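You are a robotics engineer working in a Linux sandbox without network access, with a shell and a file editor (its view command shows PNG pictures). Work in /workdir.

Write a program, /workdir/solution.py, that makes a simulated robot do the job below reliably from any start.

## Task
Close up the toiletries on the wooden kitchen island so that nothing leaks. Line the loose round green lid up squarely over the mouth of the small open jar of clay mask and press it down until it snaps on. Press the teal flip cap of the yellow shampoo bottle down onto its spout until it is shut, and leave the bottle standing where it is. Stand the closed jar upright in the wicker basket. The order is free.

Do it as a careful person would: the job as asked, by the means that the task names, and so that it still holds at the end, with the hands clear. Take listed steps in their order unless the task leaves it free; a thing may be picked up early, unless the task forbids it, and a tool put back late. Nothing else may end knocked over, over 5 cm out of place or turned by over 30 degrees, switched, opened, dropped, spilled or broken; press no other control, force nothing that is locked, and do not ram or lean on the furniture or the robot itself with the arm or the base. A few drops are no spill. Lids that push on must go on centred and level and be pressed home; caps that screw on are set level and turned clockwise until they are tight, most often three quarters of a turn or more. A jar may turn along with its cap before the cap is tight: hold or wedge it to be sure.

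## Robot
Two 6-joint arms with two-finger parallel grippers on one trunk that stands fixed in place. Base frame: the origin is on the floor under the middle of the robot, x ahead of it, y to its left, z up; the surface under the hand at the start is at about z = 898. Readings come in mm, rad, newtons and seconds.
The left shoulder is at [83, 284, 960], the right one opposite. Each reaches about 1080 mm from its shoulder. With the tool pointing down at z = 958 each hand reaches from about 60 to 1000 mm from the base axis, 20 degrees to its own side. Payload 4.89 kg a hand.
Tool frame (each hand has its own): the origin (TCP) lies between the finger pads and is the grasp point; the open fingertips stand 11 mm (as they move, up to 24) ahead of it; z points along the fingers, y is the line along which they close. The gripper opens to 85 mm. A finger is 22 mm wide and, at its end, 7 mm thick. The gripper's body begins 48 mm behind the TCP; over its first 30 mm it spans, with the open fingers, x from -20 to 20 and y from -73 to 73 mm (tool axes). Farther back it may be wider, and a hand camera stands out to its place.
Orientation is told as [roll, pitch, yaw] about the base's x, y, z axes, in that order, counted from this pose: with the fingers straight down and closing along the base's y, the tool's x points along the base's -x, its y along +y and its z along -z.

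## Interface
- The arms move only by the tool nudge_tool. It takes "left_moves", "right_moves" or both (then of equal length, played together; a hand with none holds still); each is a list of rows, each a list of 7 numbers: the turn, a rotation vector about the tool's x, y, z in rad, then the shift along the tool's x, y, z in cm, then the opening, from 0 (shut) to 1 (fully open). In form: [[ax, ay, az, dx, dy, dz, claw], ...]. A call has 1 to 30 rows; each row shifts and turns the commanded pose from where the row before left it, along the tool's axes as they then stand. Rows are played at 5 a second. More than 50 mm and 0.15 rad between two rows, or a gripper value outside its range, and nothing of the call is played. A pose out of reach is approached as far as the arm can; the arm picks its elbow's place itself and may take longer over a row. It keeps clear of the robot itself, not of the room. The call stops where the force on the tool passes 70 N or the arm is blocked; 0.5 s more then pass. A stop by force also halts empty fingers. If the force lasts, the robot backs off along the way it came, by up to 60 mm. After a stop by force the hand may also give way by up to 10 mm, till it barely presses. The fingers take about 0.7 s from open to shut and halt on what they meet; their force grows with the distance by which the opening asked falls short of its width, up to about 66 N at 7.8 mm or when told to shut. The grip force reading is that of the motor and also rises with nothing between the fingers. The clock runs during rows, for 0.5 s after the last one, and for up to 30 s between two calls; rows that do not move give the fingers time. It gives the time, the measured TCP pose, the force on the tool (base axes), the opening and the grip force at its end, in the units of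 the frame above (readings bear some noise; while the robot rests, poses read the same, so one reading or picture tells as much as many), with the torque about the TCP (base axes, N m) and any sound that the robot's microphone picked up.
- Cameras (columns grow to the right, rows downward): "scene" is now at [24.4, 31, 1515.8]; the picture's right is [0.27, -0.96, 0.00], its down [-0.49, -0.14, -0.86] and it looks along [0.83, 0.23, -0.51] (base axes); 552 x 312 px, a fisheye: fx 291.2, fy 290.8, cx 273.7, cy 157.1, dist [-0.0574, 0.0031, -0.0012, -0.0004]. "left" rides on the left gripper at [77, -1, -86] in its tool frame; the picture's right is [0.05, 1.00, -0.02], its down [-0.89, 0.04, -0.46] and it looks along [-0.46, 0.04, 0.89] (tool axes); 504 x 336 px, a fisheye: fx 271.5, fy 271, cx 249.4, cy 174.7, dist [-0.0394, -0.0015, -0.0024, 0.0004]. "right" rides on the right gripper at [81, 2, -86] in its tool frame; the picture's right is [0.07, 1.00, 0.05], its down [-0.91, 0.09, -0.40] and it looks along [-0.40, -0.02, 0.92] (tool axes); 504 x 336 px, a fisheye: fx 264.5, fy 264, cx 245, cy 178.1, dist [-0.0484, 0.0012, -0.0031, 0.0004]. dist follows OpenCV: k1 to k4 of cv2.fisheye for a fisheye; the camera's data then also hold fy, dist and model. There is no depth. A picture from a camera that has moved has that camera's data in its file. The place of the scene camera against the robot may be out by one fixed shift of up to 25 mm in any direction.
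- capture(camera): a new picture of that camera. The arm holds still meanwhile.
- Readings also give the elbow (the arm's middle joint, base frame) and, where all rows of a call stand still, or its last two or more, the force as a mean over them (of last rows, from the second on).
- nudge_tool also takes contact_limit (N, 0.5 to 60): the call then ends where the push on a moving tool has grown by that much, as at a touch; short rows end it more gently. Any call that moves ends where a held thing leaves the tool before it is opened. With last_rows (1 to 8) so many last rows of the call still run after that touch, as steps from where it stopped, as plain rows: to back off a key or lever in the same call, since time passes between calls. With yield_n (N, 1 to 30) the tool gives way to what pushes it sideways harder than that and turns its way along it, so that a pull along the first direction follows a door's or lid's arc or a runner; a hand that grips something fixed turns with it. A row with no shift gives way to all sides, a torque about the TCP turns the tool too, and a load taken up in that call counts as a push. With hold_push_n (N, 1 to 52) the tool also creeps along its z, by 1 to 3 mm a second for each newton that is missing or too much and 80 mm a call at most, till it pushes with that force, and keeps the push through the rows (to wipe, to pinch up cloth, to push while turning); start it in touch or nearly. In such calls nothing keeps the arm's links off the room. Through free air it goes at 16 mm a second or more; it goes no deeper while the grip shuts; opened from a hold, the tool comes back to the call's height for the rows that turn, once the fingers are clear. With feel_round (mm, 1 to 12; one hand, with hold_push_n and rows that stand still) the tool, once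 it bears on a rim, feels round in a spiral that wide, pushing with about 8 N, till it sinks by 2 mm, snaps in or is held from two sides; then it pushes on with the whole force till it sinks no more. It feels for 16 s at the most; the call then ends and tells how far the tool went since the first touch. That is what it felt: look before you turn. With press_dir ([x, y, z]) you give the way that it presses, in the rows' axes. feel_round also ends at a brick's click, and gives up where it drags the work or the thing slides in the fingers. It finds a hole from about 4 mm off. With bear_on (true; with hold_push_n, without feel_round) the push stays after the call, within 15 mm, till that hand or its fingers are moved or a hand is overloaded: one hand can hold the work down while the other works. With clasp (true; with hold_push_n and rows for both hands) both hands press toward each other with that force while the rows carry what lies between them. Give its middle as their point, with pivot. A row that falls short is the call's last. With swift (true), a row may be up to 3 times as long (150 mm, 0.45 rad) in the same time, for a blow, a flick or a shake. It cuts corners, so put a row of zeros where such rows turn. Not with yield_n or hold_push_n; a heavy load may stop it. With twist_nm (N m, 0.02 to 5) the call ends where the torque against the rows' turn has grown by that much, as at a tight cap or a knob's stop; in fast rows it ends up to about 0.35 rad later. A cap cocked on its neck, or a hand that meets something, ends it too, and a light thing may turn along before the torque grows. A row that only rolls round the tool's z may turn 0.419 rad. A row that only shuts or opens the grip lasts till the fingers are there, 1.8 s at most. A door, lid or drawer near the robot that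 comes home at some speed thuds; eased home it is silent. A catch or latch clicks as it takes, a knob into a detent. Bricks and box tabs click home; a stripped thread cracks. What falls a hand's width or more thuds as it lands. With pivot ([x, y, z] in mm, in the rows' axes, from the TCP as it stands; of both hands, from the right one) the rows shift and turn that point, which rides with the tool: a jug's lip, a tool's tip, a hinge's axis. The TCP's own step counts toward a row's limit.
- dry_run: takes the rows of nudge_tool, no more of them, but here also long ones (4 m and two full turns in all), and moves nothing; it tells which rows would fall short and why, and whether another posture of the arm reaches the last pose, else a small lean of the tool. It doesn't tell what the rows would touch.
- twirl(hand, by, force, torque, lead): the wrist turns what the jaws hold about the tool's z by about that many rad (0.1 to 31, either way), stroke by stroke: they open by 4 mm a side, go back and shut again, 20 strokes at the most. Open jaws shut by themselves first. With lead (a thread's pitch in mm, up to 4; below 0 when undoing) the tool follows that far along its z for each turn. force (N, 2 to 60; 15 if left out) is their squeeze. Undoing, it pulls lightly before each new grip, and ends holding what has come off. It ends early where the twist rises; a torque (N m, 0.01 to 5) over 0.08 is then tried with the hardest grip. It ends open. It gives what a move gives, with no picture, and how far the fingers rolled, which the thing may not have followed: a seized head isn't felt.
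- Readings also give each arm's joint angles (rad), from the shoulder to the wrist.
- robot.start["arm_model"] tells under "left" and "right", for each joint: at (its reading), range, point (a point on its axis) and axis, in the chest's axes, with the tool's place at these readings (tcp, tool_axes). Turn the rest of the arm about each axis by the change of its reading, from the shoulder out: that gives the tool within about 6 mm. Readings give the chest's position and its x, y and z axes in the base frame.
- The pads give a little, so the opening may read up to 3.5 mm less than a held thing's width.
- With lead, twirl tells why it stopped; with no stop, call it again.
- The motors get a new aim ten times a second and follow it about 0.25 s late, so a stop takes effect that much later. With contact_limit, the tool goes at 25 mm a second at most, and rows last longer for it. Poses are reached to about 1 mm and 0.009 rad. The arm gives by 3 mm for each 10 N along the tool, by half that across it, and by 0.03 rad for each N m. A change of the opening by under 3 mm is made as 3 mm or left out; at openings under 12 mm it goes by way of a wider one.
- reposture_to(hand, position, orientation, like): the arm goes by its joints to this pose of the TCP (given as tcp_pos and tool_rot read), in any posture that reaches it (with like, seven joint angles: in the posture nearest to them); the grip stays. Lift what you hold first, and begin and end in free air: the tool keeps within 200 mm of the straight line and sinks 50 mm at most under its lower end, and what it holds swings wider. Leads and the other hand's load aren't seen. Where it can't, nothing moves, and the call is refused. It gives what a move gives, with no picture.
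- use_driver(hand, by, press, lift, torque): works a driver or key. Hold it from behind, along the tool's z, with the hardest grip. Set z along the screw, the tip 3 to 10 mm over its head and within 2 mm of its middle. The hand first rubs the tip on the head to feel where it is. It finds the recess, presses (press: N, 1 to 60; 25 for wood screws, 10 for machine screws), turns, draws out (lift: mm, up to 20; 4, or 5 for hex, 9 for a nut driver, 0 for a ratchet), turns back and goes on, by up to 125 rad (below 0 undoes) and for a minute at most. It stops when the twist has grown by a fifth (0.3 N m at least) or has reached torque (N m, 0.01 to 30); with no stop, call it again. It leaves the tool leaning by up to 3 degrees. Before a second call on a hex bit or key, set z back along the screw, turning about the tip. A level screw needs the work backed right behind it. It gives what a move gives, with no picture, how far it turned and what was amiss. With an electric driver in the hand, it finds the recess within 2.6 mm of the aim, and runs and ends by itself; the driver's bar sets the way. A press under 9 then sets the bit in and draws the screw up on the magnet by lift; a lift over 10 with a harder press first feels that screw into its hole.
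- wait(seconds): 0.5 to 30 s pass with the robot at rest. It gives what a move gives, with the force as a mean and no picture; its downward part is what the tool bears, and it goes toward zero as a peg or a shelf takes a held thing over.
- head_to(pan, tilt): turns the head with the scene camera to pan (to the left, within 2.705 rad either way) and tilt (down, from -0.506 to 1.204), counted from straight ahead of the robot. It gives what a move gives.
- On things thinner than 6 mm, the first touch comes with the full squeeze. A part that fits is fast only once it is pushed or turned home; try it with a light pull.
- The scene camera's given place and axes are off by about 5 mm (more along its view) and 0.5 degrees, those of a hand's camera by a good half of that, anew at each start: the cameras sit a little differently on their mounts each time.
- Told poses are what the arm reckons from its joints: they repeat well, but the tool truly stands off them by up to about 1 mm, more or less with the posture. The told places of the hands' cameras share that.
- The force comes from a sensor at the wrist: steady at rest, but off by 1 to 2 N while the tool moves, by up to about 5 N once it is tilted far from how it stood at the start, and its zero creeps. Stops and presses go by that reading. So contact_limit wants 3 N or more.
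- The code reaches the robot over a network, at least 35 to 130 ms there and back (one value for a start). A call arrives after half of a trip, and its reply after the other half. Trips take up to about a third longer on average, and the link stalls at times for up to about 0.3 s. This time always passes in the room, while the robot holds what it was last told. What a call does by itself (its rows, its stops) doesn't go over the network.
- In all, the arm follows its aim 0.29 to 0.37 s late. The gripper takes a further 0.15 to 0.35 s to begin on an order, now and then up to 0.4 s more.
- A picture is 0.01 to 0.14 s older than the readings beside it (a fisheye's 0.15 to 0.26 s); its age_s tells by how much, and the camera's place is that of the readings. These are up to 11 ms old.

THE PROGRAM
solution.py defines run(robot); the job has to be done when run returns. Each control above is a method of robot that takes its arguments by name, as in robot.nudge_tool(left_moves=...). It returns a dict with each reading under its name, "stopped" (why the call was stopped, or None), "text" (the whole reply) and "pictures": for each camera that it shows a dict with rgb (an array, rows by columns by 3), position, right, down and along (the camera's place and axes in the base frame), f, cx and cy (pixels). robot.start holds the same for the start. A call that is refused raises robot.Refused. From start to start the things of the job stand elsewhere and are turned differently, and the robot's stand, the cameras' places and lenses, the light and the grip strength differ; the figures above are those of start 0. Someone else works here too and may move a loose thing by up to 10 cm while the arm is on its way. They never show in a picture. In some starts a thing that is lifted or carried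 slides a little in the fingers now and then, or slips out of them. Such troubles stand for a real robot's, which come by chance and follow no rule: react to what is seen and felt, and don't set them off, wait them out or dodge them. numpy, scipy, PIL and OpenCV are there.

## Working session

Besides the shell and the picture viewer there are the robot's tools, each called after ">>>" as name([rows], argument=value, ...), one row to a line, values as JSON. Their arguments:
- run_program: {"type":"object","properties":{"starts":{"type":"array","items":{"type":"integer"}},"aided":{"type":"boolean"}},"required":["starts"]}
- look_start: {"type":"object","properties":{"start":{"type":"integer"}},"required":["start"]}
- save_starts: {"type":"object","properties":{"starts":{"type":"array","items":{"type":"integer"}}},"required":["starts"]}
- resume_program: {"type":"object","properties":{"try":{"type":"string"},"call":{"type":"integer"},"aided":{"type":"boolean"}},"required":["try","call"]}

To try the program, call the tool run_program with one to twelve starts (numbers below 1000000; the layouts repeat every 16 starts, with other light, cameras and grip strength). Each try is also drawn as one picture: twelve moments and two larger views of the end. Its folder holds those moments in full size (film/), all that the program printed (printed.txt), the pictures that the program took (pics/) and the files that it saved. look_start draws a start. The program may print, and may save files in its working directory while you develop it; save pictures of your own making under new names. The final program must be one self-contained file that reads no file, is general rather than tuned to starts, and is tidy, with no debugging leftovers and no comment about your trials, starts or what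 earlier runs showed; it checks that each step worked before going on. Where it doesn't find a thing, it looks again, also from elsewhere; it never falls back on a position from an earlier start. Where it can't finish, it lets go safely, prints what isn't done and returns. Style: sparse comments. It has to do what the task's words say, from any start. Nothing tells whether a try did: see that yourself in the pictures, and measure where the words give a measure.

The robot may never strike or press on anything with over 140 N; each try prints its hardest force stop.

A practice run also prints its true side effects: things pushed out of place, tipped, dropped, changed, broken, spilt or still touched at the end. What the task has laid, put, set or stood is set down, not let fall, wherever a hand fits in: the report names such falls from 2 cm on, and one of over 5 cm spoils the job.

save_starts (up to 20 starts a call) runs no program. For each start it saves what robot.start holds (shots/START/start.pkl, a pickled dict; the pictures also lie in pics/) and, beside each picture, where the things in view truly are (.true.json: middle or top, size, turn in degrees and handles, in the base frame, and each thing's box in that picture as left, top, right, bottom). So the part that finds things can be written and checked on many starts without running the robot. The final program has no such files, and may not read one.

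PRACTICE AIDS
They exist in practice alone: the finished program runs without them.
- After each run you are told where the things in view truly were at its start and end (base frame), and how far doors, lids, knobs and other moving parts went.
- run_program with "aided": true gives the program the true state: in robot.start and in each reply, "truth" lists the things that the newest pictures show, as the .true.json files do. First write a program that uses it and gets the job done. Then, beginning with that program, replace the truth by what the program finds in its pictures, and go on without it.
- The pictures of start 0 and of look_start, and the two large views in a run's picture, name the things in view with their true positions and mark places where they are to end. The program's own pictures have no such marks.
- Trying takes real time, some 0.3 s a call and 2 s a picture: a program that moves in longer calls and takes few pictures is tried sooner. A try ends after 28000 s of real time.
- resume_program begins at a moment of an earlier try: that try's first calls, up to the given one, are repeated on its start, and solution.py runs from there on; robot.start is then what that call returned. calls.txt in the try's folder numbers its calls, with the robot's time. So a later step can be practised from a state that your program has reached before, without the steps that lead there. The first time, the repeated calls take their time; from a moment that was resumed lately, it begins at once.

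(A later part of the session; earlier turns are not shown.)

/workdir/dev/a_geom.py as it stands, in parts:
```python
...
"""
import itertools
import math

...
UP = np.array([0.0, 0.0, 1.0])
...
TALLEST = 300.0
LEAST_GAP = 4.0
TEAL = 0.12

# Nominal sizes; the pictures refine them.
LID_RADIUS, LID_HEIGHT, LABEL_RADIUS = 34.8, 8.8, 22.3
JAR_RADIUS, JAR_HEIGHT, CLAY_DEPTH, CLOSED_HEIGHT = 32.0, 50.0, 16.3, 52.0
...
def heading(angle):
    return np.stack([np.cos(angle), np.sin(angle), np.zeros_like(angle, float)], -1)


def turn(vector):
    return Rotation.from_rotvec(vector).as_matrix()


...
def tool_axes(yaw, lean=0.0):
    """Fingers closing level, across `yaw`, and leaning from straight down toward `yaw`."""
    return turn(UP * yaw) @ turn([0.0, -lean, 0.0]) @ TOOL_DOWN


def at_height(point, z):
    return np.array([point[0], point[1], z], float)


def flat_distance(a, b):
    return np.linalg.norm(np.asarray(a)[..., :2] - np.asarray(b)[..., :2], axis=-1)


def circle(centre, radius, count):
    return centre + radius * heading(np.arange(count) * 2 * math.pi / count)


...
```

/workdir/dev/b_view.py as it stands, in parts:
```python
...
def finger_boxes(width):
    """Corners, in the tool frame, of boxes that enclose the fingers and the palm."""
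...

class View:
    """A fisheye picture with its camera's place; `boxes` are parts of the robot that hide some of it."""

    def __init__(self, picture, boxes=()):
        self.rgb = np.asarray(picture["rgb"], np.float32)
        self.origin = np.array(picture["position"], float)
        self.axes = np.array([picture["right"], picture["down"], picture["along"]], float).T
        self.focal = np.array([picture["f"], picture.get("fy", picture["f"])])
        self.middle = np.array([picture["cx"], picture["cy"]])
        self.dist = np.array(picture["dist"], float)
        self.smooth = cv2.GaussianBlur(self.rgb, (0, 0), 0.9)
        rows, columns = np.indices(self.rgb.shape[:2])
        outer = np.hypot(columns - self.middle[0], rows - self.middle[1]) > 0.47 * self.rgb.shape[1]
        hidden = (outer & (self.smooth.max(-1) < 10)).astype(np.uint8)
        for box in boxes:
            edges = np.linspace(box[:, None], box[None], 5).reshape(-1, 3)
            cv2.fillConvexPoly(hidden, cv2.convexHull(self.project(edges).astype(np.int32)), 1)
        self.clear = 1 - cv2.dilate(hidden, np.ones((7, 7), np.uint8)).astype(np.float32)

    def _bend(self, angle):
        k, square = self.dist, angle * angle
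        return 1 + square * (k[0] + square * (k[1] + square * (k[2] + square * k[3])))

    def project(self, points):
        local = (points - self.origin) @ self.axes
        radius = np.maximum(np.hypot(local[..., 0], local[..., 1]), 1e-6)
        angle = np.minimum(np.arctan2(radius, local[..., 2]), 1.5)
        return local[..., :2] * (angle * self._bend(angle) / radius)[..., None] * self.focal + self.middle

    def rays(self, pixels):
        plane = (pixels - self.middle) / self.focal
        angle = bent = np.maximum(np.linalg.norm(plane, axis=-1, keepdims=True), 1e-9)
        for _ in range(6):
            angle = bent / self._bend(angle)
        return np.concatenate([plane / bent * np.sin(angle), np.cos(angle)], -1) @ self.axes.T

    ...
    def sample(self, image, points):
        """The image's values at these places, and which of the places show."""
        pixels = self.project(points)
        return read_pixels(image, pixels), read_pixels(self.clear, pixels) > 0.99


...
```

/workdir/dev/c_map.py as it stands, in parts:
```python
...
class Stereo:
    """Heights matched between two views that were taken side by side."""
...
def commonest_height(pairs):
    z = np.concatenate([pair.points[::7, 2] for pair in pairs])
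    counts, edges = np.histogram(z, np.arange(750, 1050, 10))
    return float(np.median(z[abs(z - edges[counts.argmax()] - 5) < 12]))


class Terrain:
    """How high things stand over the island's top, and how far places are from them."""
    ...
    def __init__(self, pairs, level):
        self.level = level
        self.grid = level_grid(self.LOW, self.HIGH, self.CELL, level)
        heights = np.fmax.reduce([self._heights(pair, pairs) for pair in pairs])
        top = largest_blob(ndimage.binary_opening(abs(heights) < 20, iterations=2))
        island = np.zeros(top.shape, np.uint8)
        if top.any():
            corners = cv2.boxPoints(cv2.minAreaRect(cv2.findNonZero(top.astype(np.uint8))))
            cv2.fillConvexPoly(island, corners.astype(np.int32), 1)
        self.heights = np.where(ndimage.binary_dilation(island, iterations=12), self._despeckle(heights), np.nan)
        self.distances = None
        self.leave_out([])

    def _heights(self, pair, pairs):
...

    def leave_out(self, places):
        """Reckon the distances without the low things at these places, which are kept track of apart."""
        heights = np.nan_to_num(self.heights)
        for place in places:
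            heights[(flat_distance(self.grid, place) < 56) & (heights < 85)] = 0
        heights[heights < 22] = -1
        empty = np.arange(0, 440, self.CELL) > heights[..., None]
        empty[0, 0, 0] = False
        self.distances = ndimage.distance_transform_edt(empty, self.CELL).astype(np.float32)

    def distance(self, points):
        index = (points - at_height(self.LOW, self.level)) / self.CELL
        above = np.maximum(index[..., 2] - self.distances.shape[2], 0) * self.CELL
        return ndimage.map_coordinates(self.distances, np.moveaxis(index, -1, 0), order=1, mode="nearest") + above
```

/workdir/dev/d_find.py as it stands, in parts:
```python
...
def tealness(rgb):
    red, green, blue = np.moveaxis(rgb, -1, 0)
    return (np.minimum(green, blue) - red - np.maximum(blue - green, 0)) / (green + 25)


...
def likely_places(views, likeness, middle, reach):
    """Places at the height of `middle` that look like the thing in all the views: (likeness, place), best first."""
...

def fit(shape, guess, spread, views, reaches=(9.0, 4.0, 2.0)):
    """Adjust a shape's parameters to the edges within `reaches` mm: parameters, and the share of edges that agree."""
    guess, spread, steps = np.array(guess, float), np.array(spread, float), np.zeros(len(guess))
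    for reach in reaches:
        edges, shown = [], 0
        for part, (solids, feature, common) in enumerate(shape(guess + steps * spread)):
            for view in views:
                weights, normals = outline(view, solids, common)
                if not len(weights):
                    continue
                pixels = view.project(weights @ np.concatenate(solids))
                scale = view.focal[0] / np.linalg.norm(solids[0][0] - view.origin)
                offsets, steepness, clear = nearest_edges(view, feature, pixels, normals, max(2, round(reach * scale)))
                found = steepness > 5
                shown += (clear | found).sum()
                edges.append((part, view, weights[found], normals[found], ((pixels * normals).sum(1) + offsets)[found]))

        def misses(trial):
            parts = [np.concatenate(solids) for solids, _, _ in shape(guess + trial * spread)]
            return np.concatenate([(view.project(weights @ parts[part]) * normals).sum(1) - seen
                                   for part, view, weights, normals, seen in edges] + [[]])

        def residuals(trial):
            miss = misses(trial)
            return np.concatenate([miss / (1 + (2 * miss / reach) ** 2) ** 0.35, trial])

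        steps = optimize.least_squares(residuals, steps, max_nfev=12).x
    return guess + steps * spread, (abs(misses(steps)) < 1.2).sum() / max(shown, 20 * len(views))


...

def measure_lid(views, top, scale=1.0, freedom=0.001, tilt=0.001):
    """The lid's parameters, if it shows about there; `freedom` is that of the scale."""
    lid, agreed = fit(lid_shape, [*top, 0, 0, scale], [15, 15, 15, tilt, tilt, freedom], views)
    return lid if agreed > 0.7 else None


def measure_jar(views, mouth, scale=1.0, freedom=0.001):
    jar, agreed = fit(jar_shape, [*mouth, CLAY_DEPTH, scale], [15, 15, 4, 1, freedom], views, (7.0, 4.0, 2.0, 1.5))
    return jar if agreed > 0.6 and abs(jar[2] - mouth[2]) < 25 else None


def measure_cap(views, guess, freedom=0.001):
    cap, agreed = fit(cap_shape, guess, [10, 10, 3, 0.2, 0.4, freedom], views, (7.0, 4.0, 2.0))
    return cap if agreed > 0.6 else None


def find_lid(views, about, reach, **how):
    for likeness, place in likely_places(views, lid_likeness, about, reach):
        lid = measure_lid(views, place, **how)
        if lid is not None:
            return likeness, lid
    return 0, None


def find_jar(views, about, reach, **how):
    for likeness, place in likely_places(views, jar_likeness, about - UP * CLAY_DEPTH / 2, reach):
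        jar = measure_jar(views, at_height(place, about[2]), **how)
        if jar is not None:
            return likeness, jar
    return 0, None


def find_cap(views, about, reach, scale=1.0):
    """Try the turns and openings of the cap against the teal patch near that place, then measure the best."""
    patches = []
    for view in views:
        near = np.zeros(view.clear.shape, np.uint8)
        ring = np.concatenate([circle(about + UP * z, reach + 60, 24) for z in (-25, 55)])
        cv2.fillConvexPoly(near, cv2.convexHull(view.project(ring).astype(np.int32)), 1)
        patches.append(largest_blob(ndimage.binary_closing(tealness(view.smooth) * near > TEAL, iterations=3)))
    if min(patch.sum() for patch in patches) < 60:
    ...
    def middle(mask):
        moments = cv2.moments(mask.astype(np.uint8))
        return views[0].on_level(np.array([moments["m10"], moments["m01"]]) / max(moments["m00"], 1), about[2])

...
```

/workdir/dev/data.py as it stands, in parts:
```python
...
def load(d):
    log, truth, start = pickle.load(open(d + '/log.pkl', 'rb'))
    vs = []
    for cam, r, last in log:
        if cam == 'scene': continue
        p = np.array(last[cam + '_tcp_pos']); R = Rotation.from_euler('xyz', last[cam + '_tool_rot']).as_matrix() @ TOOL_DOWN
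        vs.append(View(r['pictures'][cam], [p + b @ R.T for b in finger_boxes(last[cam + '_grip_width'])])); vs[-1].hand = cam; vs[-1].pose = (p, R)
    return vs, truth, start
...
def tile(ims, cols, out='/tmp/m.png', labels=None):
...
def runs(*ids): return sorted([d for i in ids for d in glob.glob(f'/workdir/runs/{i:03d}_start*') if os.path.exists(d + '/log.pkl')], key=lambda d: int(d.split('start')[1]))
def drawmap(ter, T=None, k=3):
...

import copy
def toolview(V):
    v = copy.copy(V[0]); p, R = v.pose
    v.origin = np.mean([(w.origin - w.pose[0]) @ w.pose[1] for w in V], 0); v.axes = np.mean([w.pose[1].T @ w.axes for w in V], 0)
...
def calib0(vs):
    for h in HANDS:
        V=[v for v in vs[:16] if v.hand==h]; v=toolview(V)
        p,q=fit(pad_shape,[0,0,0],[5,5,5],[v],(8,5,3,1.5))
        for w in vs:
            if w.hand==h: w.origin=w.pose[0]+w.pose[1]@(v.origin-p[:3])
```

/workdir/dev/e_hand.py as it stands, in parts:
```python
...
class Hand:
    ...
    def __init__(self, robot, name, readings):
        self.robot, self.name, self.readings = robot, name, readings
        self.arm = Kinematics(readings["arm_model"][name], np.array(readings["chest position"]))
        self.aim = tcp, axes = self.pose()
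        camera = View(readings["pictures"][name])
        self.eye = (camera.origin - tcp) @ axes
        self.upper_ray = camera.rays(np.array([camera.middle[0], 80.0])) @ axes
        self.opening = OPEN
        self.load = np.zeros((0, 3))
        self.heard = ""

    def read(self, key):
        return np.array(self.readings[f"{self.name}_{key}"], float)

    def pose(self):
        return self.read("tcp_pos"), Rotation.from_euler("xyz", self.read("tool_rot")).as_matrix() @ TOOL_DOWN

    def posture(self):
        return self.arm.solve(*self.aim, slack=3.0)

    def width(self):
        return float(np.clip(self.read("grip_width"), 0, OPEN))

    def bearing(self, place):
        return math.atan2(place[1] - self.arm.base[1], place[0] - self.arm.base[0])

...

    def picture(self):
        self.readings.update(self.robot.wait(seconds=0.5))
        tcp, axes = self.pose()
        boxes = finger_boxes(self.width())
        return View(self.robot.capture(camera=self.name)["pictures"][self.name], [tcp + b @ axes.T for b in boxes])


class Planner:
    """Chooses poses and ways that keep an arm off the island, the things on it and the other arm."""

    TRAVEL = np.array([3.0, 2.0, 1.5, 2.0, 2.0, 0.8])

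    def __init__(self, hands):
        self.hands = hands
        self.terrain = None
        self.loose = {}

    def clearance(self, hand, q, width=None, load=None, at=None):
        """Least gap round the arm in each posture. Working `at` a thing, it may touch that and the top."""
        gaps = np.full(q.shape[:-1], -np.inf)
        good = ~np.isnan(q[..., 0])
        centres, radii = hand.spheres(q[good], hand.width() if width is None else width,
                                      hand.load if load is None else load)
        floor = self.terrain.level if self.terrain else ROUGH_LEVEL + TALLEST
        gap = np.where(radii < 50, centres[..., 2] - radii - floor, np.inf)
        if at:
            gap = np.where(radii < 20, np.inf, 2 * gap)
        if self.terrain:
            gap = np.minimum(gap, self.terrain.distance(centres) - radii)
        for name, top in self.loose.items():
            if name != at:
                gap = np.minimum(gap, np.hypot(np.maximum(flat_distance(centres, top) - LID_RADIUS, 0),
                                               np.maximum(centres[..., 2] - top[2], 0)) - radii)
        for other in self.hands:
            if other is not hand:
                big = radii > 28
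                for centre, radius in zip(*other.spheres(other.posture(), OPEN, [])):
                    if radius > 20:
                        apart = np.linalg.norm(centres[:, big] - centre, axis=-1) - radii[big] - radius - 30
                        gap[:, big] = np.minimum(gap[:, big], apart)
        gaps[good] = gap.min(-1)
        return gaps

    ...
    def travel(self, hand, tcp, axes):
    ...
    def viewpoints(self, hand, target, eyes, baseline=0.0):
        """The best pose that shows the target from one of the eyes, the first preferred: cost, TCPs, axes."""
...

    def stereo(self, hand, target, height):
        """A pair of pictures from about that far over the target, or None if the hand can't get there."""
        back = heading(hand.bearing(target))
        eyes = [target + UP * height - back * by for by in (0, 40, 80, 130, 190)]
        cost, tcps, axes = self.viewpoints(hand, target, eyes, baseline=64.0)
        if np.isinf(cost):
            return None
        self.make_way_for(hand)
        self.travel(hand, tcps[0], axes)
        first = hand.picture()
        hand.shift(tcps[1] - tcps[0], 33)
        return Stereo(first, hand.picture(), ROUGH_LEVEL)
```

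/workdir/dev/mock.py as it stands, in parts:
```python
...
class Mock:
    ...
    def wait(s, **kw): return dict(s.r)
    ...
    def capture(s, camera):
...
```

View /tmp/m.png

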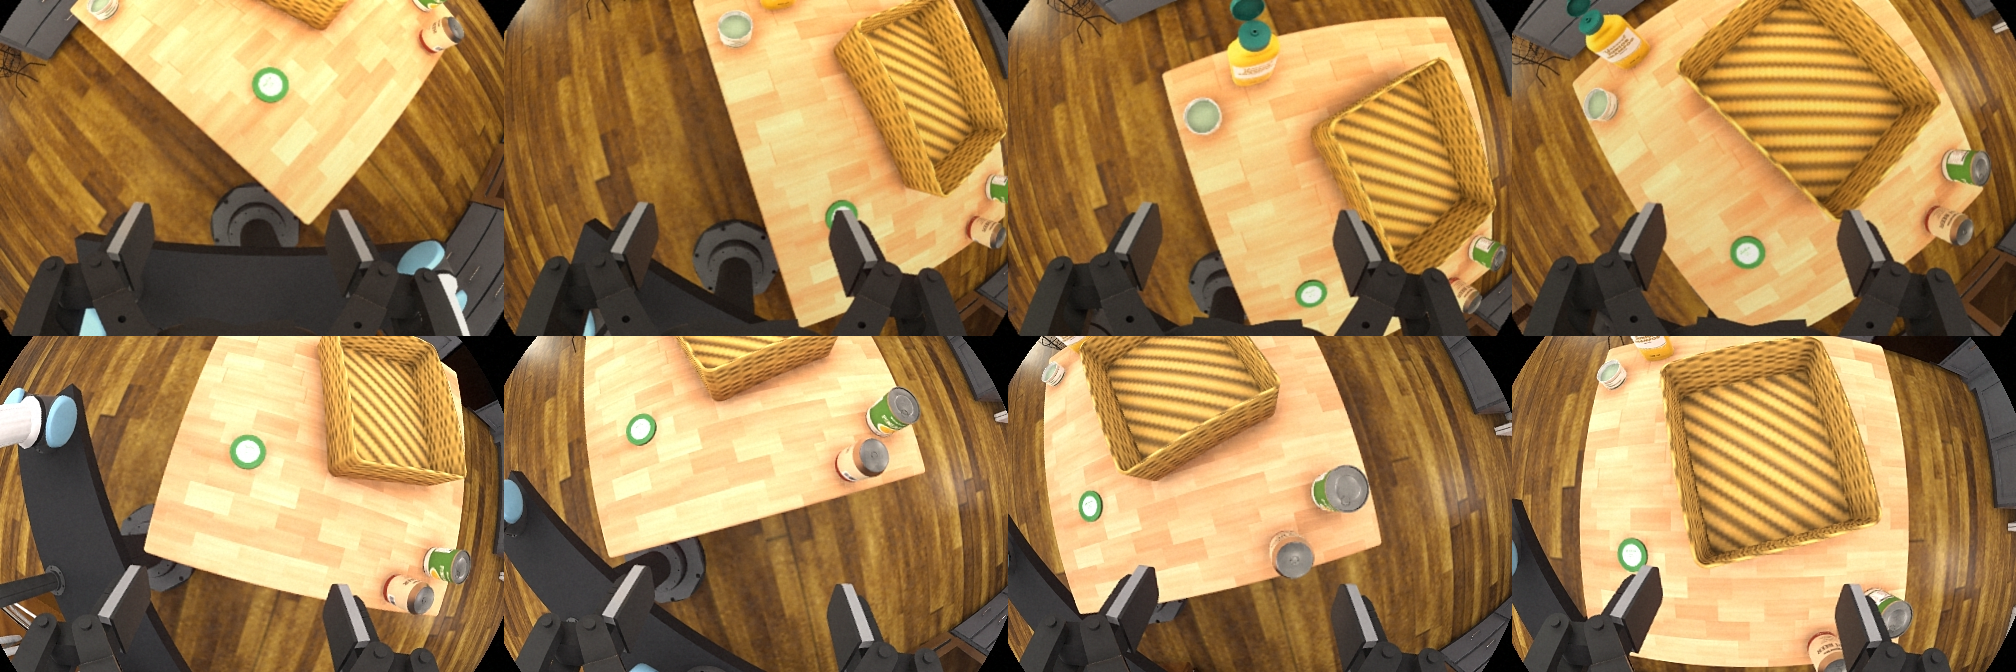

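```bash
cd /workdir && cat > /tmp/d6.py <<'E'
exec(open('dev/data.py').read())
rng=np.random.default_rng(0)
def sd(t,P):
    c=np.array(t['centre']); s=np.array(t['size'])/2; a=math.radians(t['yaw']); L=(P-c)@turn(UP*a)
    if s[0]==s[1]: r=np.maximum(np.hypot(L[:,0],L[:,1])-s[0],0)
    elif 'bottle' in t['name']: r=np.maximum(np.hypot(np.maximum(abs(L[:,0])-16,0),L[:,1])-22,0)
    elif 'basket' in t['name']:
        q=abs(L[:,:2])-s[:2]; r=np.linalg.norm(np.maximum(q,0),axis=1)+np.maximum(-q.max(1)-6,0)
    else: r=np.linalg.norm(np.maximum(abs(L[:,:2])-s[:2],0),axis=1)
    return np.hypot(r,np.maximum(L[:,2]-s[2],0))
for d in runs(9):
    vs,T,st=load(d); calib0(vs)
    pairs=[Stereo(vs[i],vs[i+1],900) for i in range(0,16,2)]
    level=commonest_height(pairs); ter=Terrain(pairs,level)
    ter.leave_out([find_jar(p.views,at_height(p.eye,level+50),330)[1][:3] for p in pairs if find_jar(p.views,at_height(p.eye,level+50),330)[0]])
    things=[t for n,t in T.items() if 'centre' in t and 'size' in t and n not in('lid','clay mask jar') and t['centre'][2]>900]
    P=rng.uniform((400,-600,level+20),(1100,600,level+330),(200000,3)); D=np.array([sd(t,P) for t in things]); k=D.argmin(0); D=D.min(0)
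    e=ter.distance(P)-D; m=(D>25)&(D<55)
    print(d[-9:],*[f"{t['name'][:14]} {np.percentile(e[m&(k==i)],(1,50,99)).round()}" for i,t in enumerate(things) if (m&(k==i)).sum()>20],sep=' | ')
E
python3 /tmp/d6.py
```

```text
09_start0 | junior shampoo [-37.  -8.  13.] | wicker basket [-19.  -6.   4.] | root beer can [-21.  -7.   5.] | pineapple can [-16.  -6.   5.]
09_start4 | spaghetti box [-16.  -5.   5.] | junior shampoo [-38.  -7.  15.] | biscotti canis [-37.  -7.   3.] | wicker basket [-15.  -7.   5.]
09_start8 | junior shampoo [-39.  -8.  14.] | peach soda can [-22.  -6.   6.] | wicker basket [-20.  -6.   4.]
9_start11 | junior shampoo [-36.  -4.  17.] | bag of penne [-8. 12. 36.] | wicker basket [-19.  -5.   6.]
9_start13 | pineapple can [-21.  -6.  -1.] | sliced beets c [-18.  -8.  -0.] | junior shampoo [-43.  -7.  10.] | wicker basket [-17.  -7.   3.]
_start103 | ground coffee  [-20.  -9.  -0.] | junior shampoo [-42.  -6.  14.] | wicker basket [-18.  -6.   6.]
_start106 | pies and tarts [-35. -10.   1.] | junior shampoo [-37.  -9.   9.] | wicker basket [-25.  -6.   9.]
_start115 | junior shampoo [-36.  -9.  13.] | peach soda can [-22.  -4.   5.] | wicker basket [-20.  -6.   7.]
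```

```bash
cd /workdir && cat > /tmp/d7.py <<'E'
exec(open('dev/data.py').read())
vs,T,st=load('runs/009_start11'); calib0(vs)
pairs=[Stereo(vs[i],vs[i+1],900) for i in range(0,16,2)]
ter=Terrain(pairs,commonest_height(pairs)); print(T['bag of penne'])
tile([drawmap(ter,T)]+[vs[i].rgb for i in (4,6)]+[st['pictures']['scene']['rgb']],2)
E
python3 /tmp/d7.py
```

```text
{'name': 'bag of penne', 'centre': [869.0, 384.0, 1002.0], 'size': [150.0, 62.0, 220.0], 'yaw': 137.0, 'tilt': 0, 'foot_top_z': [892.0, 1112.0]}
```

View /tmp/m.png

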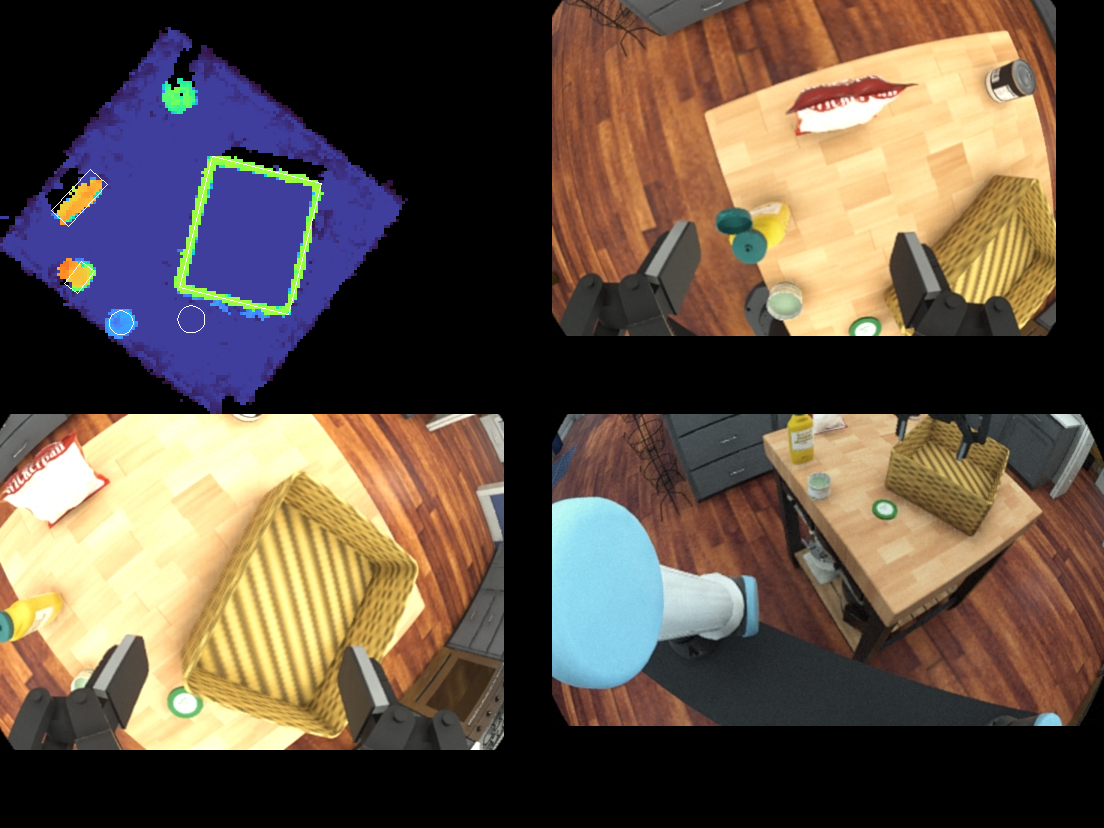

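```bash
cd /workdir && python3 - <<'E'
import re
def sub(f, *pairs):
    s=open(f).read()
    for a,b in pairs:
        assert s.count(a)==1,(f,a,s.count(a))
        s=s.replace(a,b)
    open(f,'w').write(s)
def between(f,a,b,new):
    s=open(f).read(); i=s.index(a); j=s.index(b,i) if b else len(s)
    open(f,'w').write(s[:i]+new+s[j:])
open('dev/ed.py','w').write('''def sub(f, *pairs):
    s=open(f).read()
    for a,b in pairs:
        assert s.count(a)==1,(f,a,s.count(a))
        s=s.replace(a,b)
    open(f,'w').write(s)
def between(f,a,b,new):
    s=open(f).read(); i=s.index(a); j=s.index(b,i) if b else len(s)
    open(f,'w').write(s[:i]+new+s[j:])
''')
sub('dev/a_geom.py',("import itertools\n","import copy\nimport itertools\n"),
 ("LEAST_GAP = 4.0\n","LEAST_GAP = 4.0\nYAWS = np.arange(24) * math.pi / 12\n"),
 ("return turn(UP * yaw) @","return turn(np.multiply.outer(yaw, UP)) @"))
between('dev/b_view.py','class View','    def _bend','''class View:
    """A fisheye picture with its camera's place."""

    def __init__(self, picture):
        self.rgb = np.asarray(picture["rgb"], np.float32)
        self.origin = np.array(picture["position"], float)
        self.axes = np.array([picture["right"], picture["down"], picture["along"]], float).T
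        self.focal = np.array([picture["f"], picture.get("fy", picture["f"])])
        self.middle = np.array([picture["cx"], picture["cy"]])
        self.dist = np.array(picture["dist"], float)
        self.tool = None
        self.smooth = cv2.GaussianBlur(self.rgb, (0, 0), 0.9)
        rows, columns = np.indices(self.rgb.shape[:2])
        outer = np.hypot(columns - self.middle[0], rows - self.middle[1]) > 0.47 * self.rgb.shape[1]
        dark = (outer & (self.smooth.max(-1) < 10)).astype(np.float32)
        self.clear = 1 - cv2.dilate(dark, np.ones((7, 7), np.uint8))

    def hide(self, corners):
        """Rule out what lies behind this convex solid."""
        hull = cv2.convexHull(self.project(np.linspace(corners[:, None], corners, 5)).reshape(-1, 2).astype(np.int32))
        cv2.fillConvexPoly(self.clear, hull, 0)
        cv2.polylines(self.clear, [hull], True, 0, 6)

''')
sub('dev/c_map.py',("""        self.distances = None
        self.leave_out([])
""","""        self.inland = ndimage.distance_transform_edt(np.pad(island, 1), self.CELL)[1:-1, 1:-1] * top
        self.distances = None
"""))
between('dev/c_map.py','    def leave_out','        index = (points - at_height','''    def trimmed(self, place, radius, below, to=0.0):
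        """A copy in which all round this place that is lower than `below` is cut down."""
        terrain = copy.copy(self)
        cut = (flat_distance(self.grid, place) < radius) & (self.heights < below)
        terrain.heights, terrain.distances = np.where(cut, np.minimum(self.heights, to), self.heights), None
        return terrain

    def distance(self, points):
        if self.distances is None:
            empty = np.arange(0, 440, self.CELL) > np.where(self.heights > 22, self.heights, -1)[..., None]
            empty[0, 0, 0] = False
            self.distances = ndimage.distance_transform_edt(empty, self.CELL).astype(np.float32)
''')
sub('dev/e_hand.py',
("""        self.upper_ray = camera.rays(np.array([camera.middle[0], 80.0])) @ axes
""",""),
("""        camera = View(readings["pictures"][name])
        self.eye = (camera.origin - tcp) @ axes
""","""        self.eye = (readings["pictures"][name]["position"] - tcp) @ axes
"""),
("""def clearance(self, hand, q, width=None, load=None, at=None):
        \"\"\"Least gap round the arm in each posture. Working `at` a thing, it may touch that and the top.\"\"\"
""","""def clearance(self, hand, q, width=None, load=None, at=(), terrain=None):
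        \"\"\"Least gap round the arm in each posture. Working `at` things, it may touch them and the top.\"\"\"
        terrain = terrain or self.terrain
"""),
("floor = self.terrain.level if self.terrain else","floor = terrain.level if terrain else"),
("""        if self.terrain:
            gap = np.minimum(gap, self.terrain.distance""","""        if terrain:
            gap = np.minimum(gap, terrain.distance"""),
("if name != at:","if name not in at:"))
between('dev/e_hand.py','    def picture','class Planner','''    def borne(self):
        """The weight on the wrist, apart from a zero that creeps."""
        self.readings.update(self.robot.wait(seconds=1.0))
        return -self.read("force")[2]

    def picture(self):
        self.readings.update(self.robot.wait(seconds=0.5))
        view = View(self.robot.capture(camera=self.name)["pictures"][self.name])
        view.tool = tcp, axes = self.pose()
        view.origin = tcp + axes @ self.eye
        for box in finger_boxes(self.width()):
            view.hide(tcp + box @ axes.T)
        return view

    def calibrate(self, views):
        """Correct the camera's place, also in these views, by where they show the open fingers."""
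        mean = copy.copy(views[0])
        mean.origin, mean.axes = self.eye, mean.tool[1].T @ mean.axes
        mean.smooth, mean.clear = np.mean([view.smooth for view in views], axis=0), np.ones_like(mean.clear)
        shift, agreed = fit(pad_shape, [0, 0, 0], [5, 5, 5], [mean], (8.0, 5.0, 3.0, 1.5))
        if agreed > 0.7:
            self.eye = self.eye - shift
            for view in views:
                view.origin = view.tool[0] + view.tool[1] @ self.eye


''')
between('dev/e_hand.py','    def stereo',None,'''    def pair(self, hand, place, height):
        """Two pictures side by side from about that far over the place; none if the hand can't get there."""
        out = heading(hand.bearing(place))
        eyes = [place + UP * height - out * by for by in (0, 40, 80, 130, 190)]
        cost, tcps, axes = self.viewpoints(hand, place + out * 70, eyes, baseline=64.0)
        if np.isinf(cost):
            return []
        self.travel(hand, tcps[0], axes)
        first = hand.picture()
        hand.shift(tcps[1] - tcps[0], 33)
        return [first, hand.picture()]


''')
between('dev/d_find.py','def measure_lid','def find_cap','''def measure_lid(views, top, scale=1.0, freedom=0.001, tilt=0.001):
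    """The lid's parameters, if it shows about there; `freedom` is that of the scale."""
    lid, agreed = fit(lid_shape, [*top, 0, 0, scale], [15, 15, 15, tilt, tilt, freedom], views, (9.0, 6.0, 3.0, 1.5))
    return lid if agreed > 0.7 and abs(lid[2] - top[2]) < 25 else None


def measure_jar(views, mouth, scale=1.0, freedom=0.001):
    jar, agreed = fit(jar_shape, [*mouth, CLAY_DEPTH, scale], [15, 15, 4, 1, freedom], views, (7.0, 4.0, 2.0, 1.5))
    return jar if agreed > 0.6 and abs(jar[2] - mouth[2]) < 25 else None


def measure_cap(views, guess, freedom=0.001):
    cap, agreed = fit(cap_shape, guess, [10, 10, 3, 0.2, 0.4, freedom], views, (7.0, 4.0, 2.0))
    return cap if agreed > 0.6 else None


def find_lid(views, about, reach):
    for likeness, place in likely_places(views, lid_likeness, about, reach):
        lid = measure_lid(views, place)
        if lid is not None:
            return likeness, lid
    return 0, None


def find_jar(views, about, reach):
    for likeness, place in likely_places(views, jar_likeness, about - UP * CLAY_DEPTH / 2, reach):
        jar = measure_jar(views, at_height(place, about[2]))
        if jar is not None:
            return likeness, jar
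    return 0, None


''')
sub('dev/d_find.py',("views, reaches=(9.0, 4.0, 2.0)):","views, reaches):"))
sub('dev/data.py',("vs.append(View(r['pictures'][cam], [p + b @ R.T for b in finger_boxes(last[cam + '_grip_width'])])); vs[-1].hand = cam; vs[-1].pose = (p, R)",
 "vs.append(View(r['pictures'][cam])); [vs[-1].hide(p + b @ R.T) for b in finger_boxes(last[cam + '_grip_width'])]; vs[-1].hand = cam; vs[-1].pose = vs[-1].tool = (p, R); vs[-1].truth = {t['name']: t for t in r.get('truth') or []}"))
E
cat > /tmp/d8.py <<'E'
exec(open('dev/data.py').read())
for d in runs(5,6):
    vs,T,st=load(d); calib0(vs); L=T['lid']['foot_top_z'][0]
    lid=at_height(T['lid']['centre'],L+LID_HEIGHT); jar=at_height(T['clay mask jar']['centre'],L+JAR_HEIGHT); o=[]
    for nm,f,h,tr in (('lid',find_lid,LID_HEIGHT,lid),('jar',find_jar,JAR_HEIGHT,jar)):
        r=[f([v],at_height(v.origin,L+h),330) for v in vs]
        vis=sum(flat_distance(v.origin,tr)<250 and v.sample(v.clear,circle(tr,36,8))[1].all() for v in vs)
        good=[s for s,x in r if x is not None and flat_distance(x,tr)<25]; bad=[(round(float(s),2),x[:3].round()) for s,x in r if x is not None and flat_distance(x,tr)>=25]
        o.append(f'{nm} {len(good)}/{vis} {max(good+[0]):.2f} {bad}')
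    c=at_height(T['junior shampoo bottle']['centre'],L+190)
    te=[np.median(v.sample(tealness(v.smooth),circle(c,10,8))[0]) for v in vs if v.sample(v.clear,circle(c,25,8))[1].all() and flat_distance(v.origin,c)<250]
    print(d[-9:],o,np.array(te))
E
python3 /tmp/d8.py
```

```text
05_start0 ['lid 4/4 0.27 []', 'jar 3/2 0.29 []'] [0.34 0.31 0.33]
05_start1 ['lid 4/3 0.28 []', 'jar 5/1 0.18 [(0.21, array([937.,  15., 953.]))]'] [0.47 0.41 0.32]
05_start2 ['lid 5/3 0.31 []', 'jar 8/3 0.33 []'] [0.35]
05_start3 ['lid 4/4 0.29 []', 'jar 3/2 0.29 [(0.52, array([1006.,  320.,  950.]))]'] [0.39 0.35]
05_start4 ['lid 2/2 0.27 []', 'jar 5/2 0.41 [(0.21, array([849.,  31., 938.])), (0.16, array([532., -77., 943.]))]'] [0.28 0.29 0.29 0.31]
05_start5 ['lid 4/4 0.32 []', 'jar 5/3 0.32 [(0.03, array([941.,  83., 943.]))]'] [0.3  0.41]
05_start6 ['lid 4/3 0.28 []', 'jar 4/1 0.22 []'] [0.35 0.36]
05_start7 ['lid 4/4 0.28 []', 'jar 3/2 0.37 []'] [0.42]
05_start8 ['lid 4/2 0.28 []', 'jar 5/2 0.31 []'] [0.38 0.41]
05_start9 ['lid 4/4 0.34 []', 'jar 4/3 0.37 []'] [0.26]
5_start10 ['lid 3/3 0.31 []', 'jar 6/1 0.26 [(0.12, array([602., -42., 947.]))]'] [0.43 0.37 0.38]
5_start11 ['lid 2/2 0.27 []', 'jar 4/2 0.19 []'] [0.36 0.35]
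6_start12 ['lid 4/4 0.30 []', 'jar 3/3 0.19 []'] []
6_start13 ['lid 2/2 0.28 []', 'jar 8/4 0.34 []'] [0.33 0.38 0.35]
6_start14 ['lid 4/4 0.30 []', 'jar 6/2 0.30 []'] [0.37 0.37]
6_start15 ['lid 4/4 0.31 []', 'jar 2/2 0.27 []'] []
6_start16 ['lid 4/4 0.24 []', 'jar 3/2 0.33 [(0.19, array([546.,  45., 948.]))]'] [0.37 0.36 0.35]
_start103 ['lid 4/4 0.32 []', 'jar 1/2 0.09 [(0.12, array([938., 214., 959.]))]'] [0.42]
_start104 ['lid 4/2 0.26 []', 'jar 6/2 0.35 []'] [0.4  0.42 0.38 0.41]
_start106 ['lid 4/4 0.30 []', 'jar 3/1 0.12 []'] [0.46 0.35 0.34]
_start109 ['lid 4/3 0.32 []', 'jar 8/4 0.34 []'] [0.38 0.28 0.26]
_start110 ['lid 5/5 0.33 []', 'jar 6/3 0.33 []'] [0.32 0.31]
_start114 ['lid 4/4 0.29 []', 'jar 8/3 0.36 []'] [0.23 0.34]
_start115 ['lid 5/4 0.35 []', 'jar 3/1 0.20 [(0.61, array([1007.,  316.,  948.]))]'] [0.32 0.32]
```

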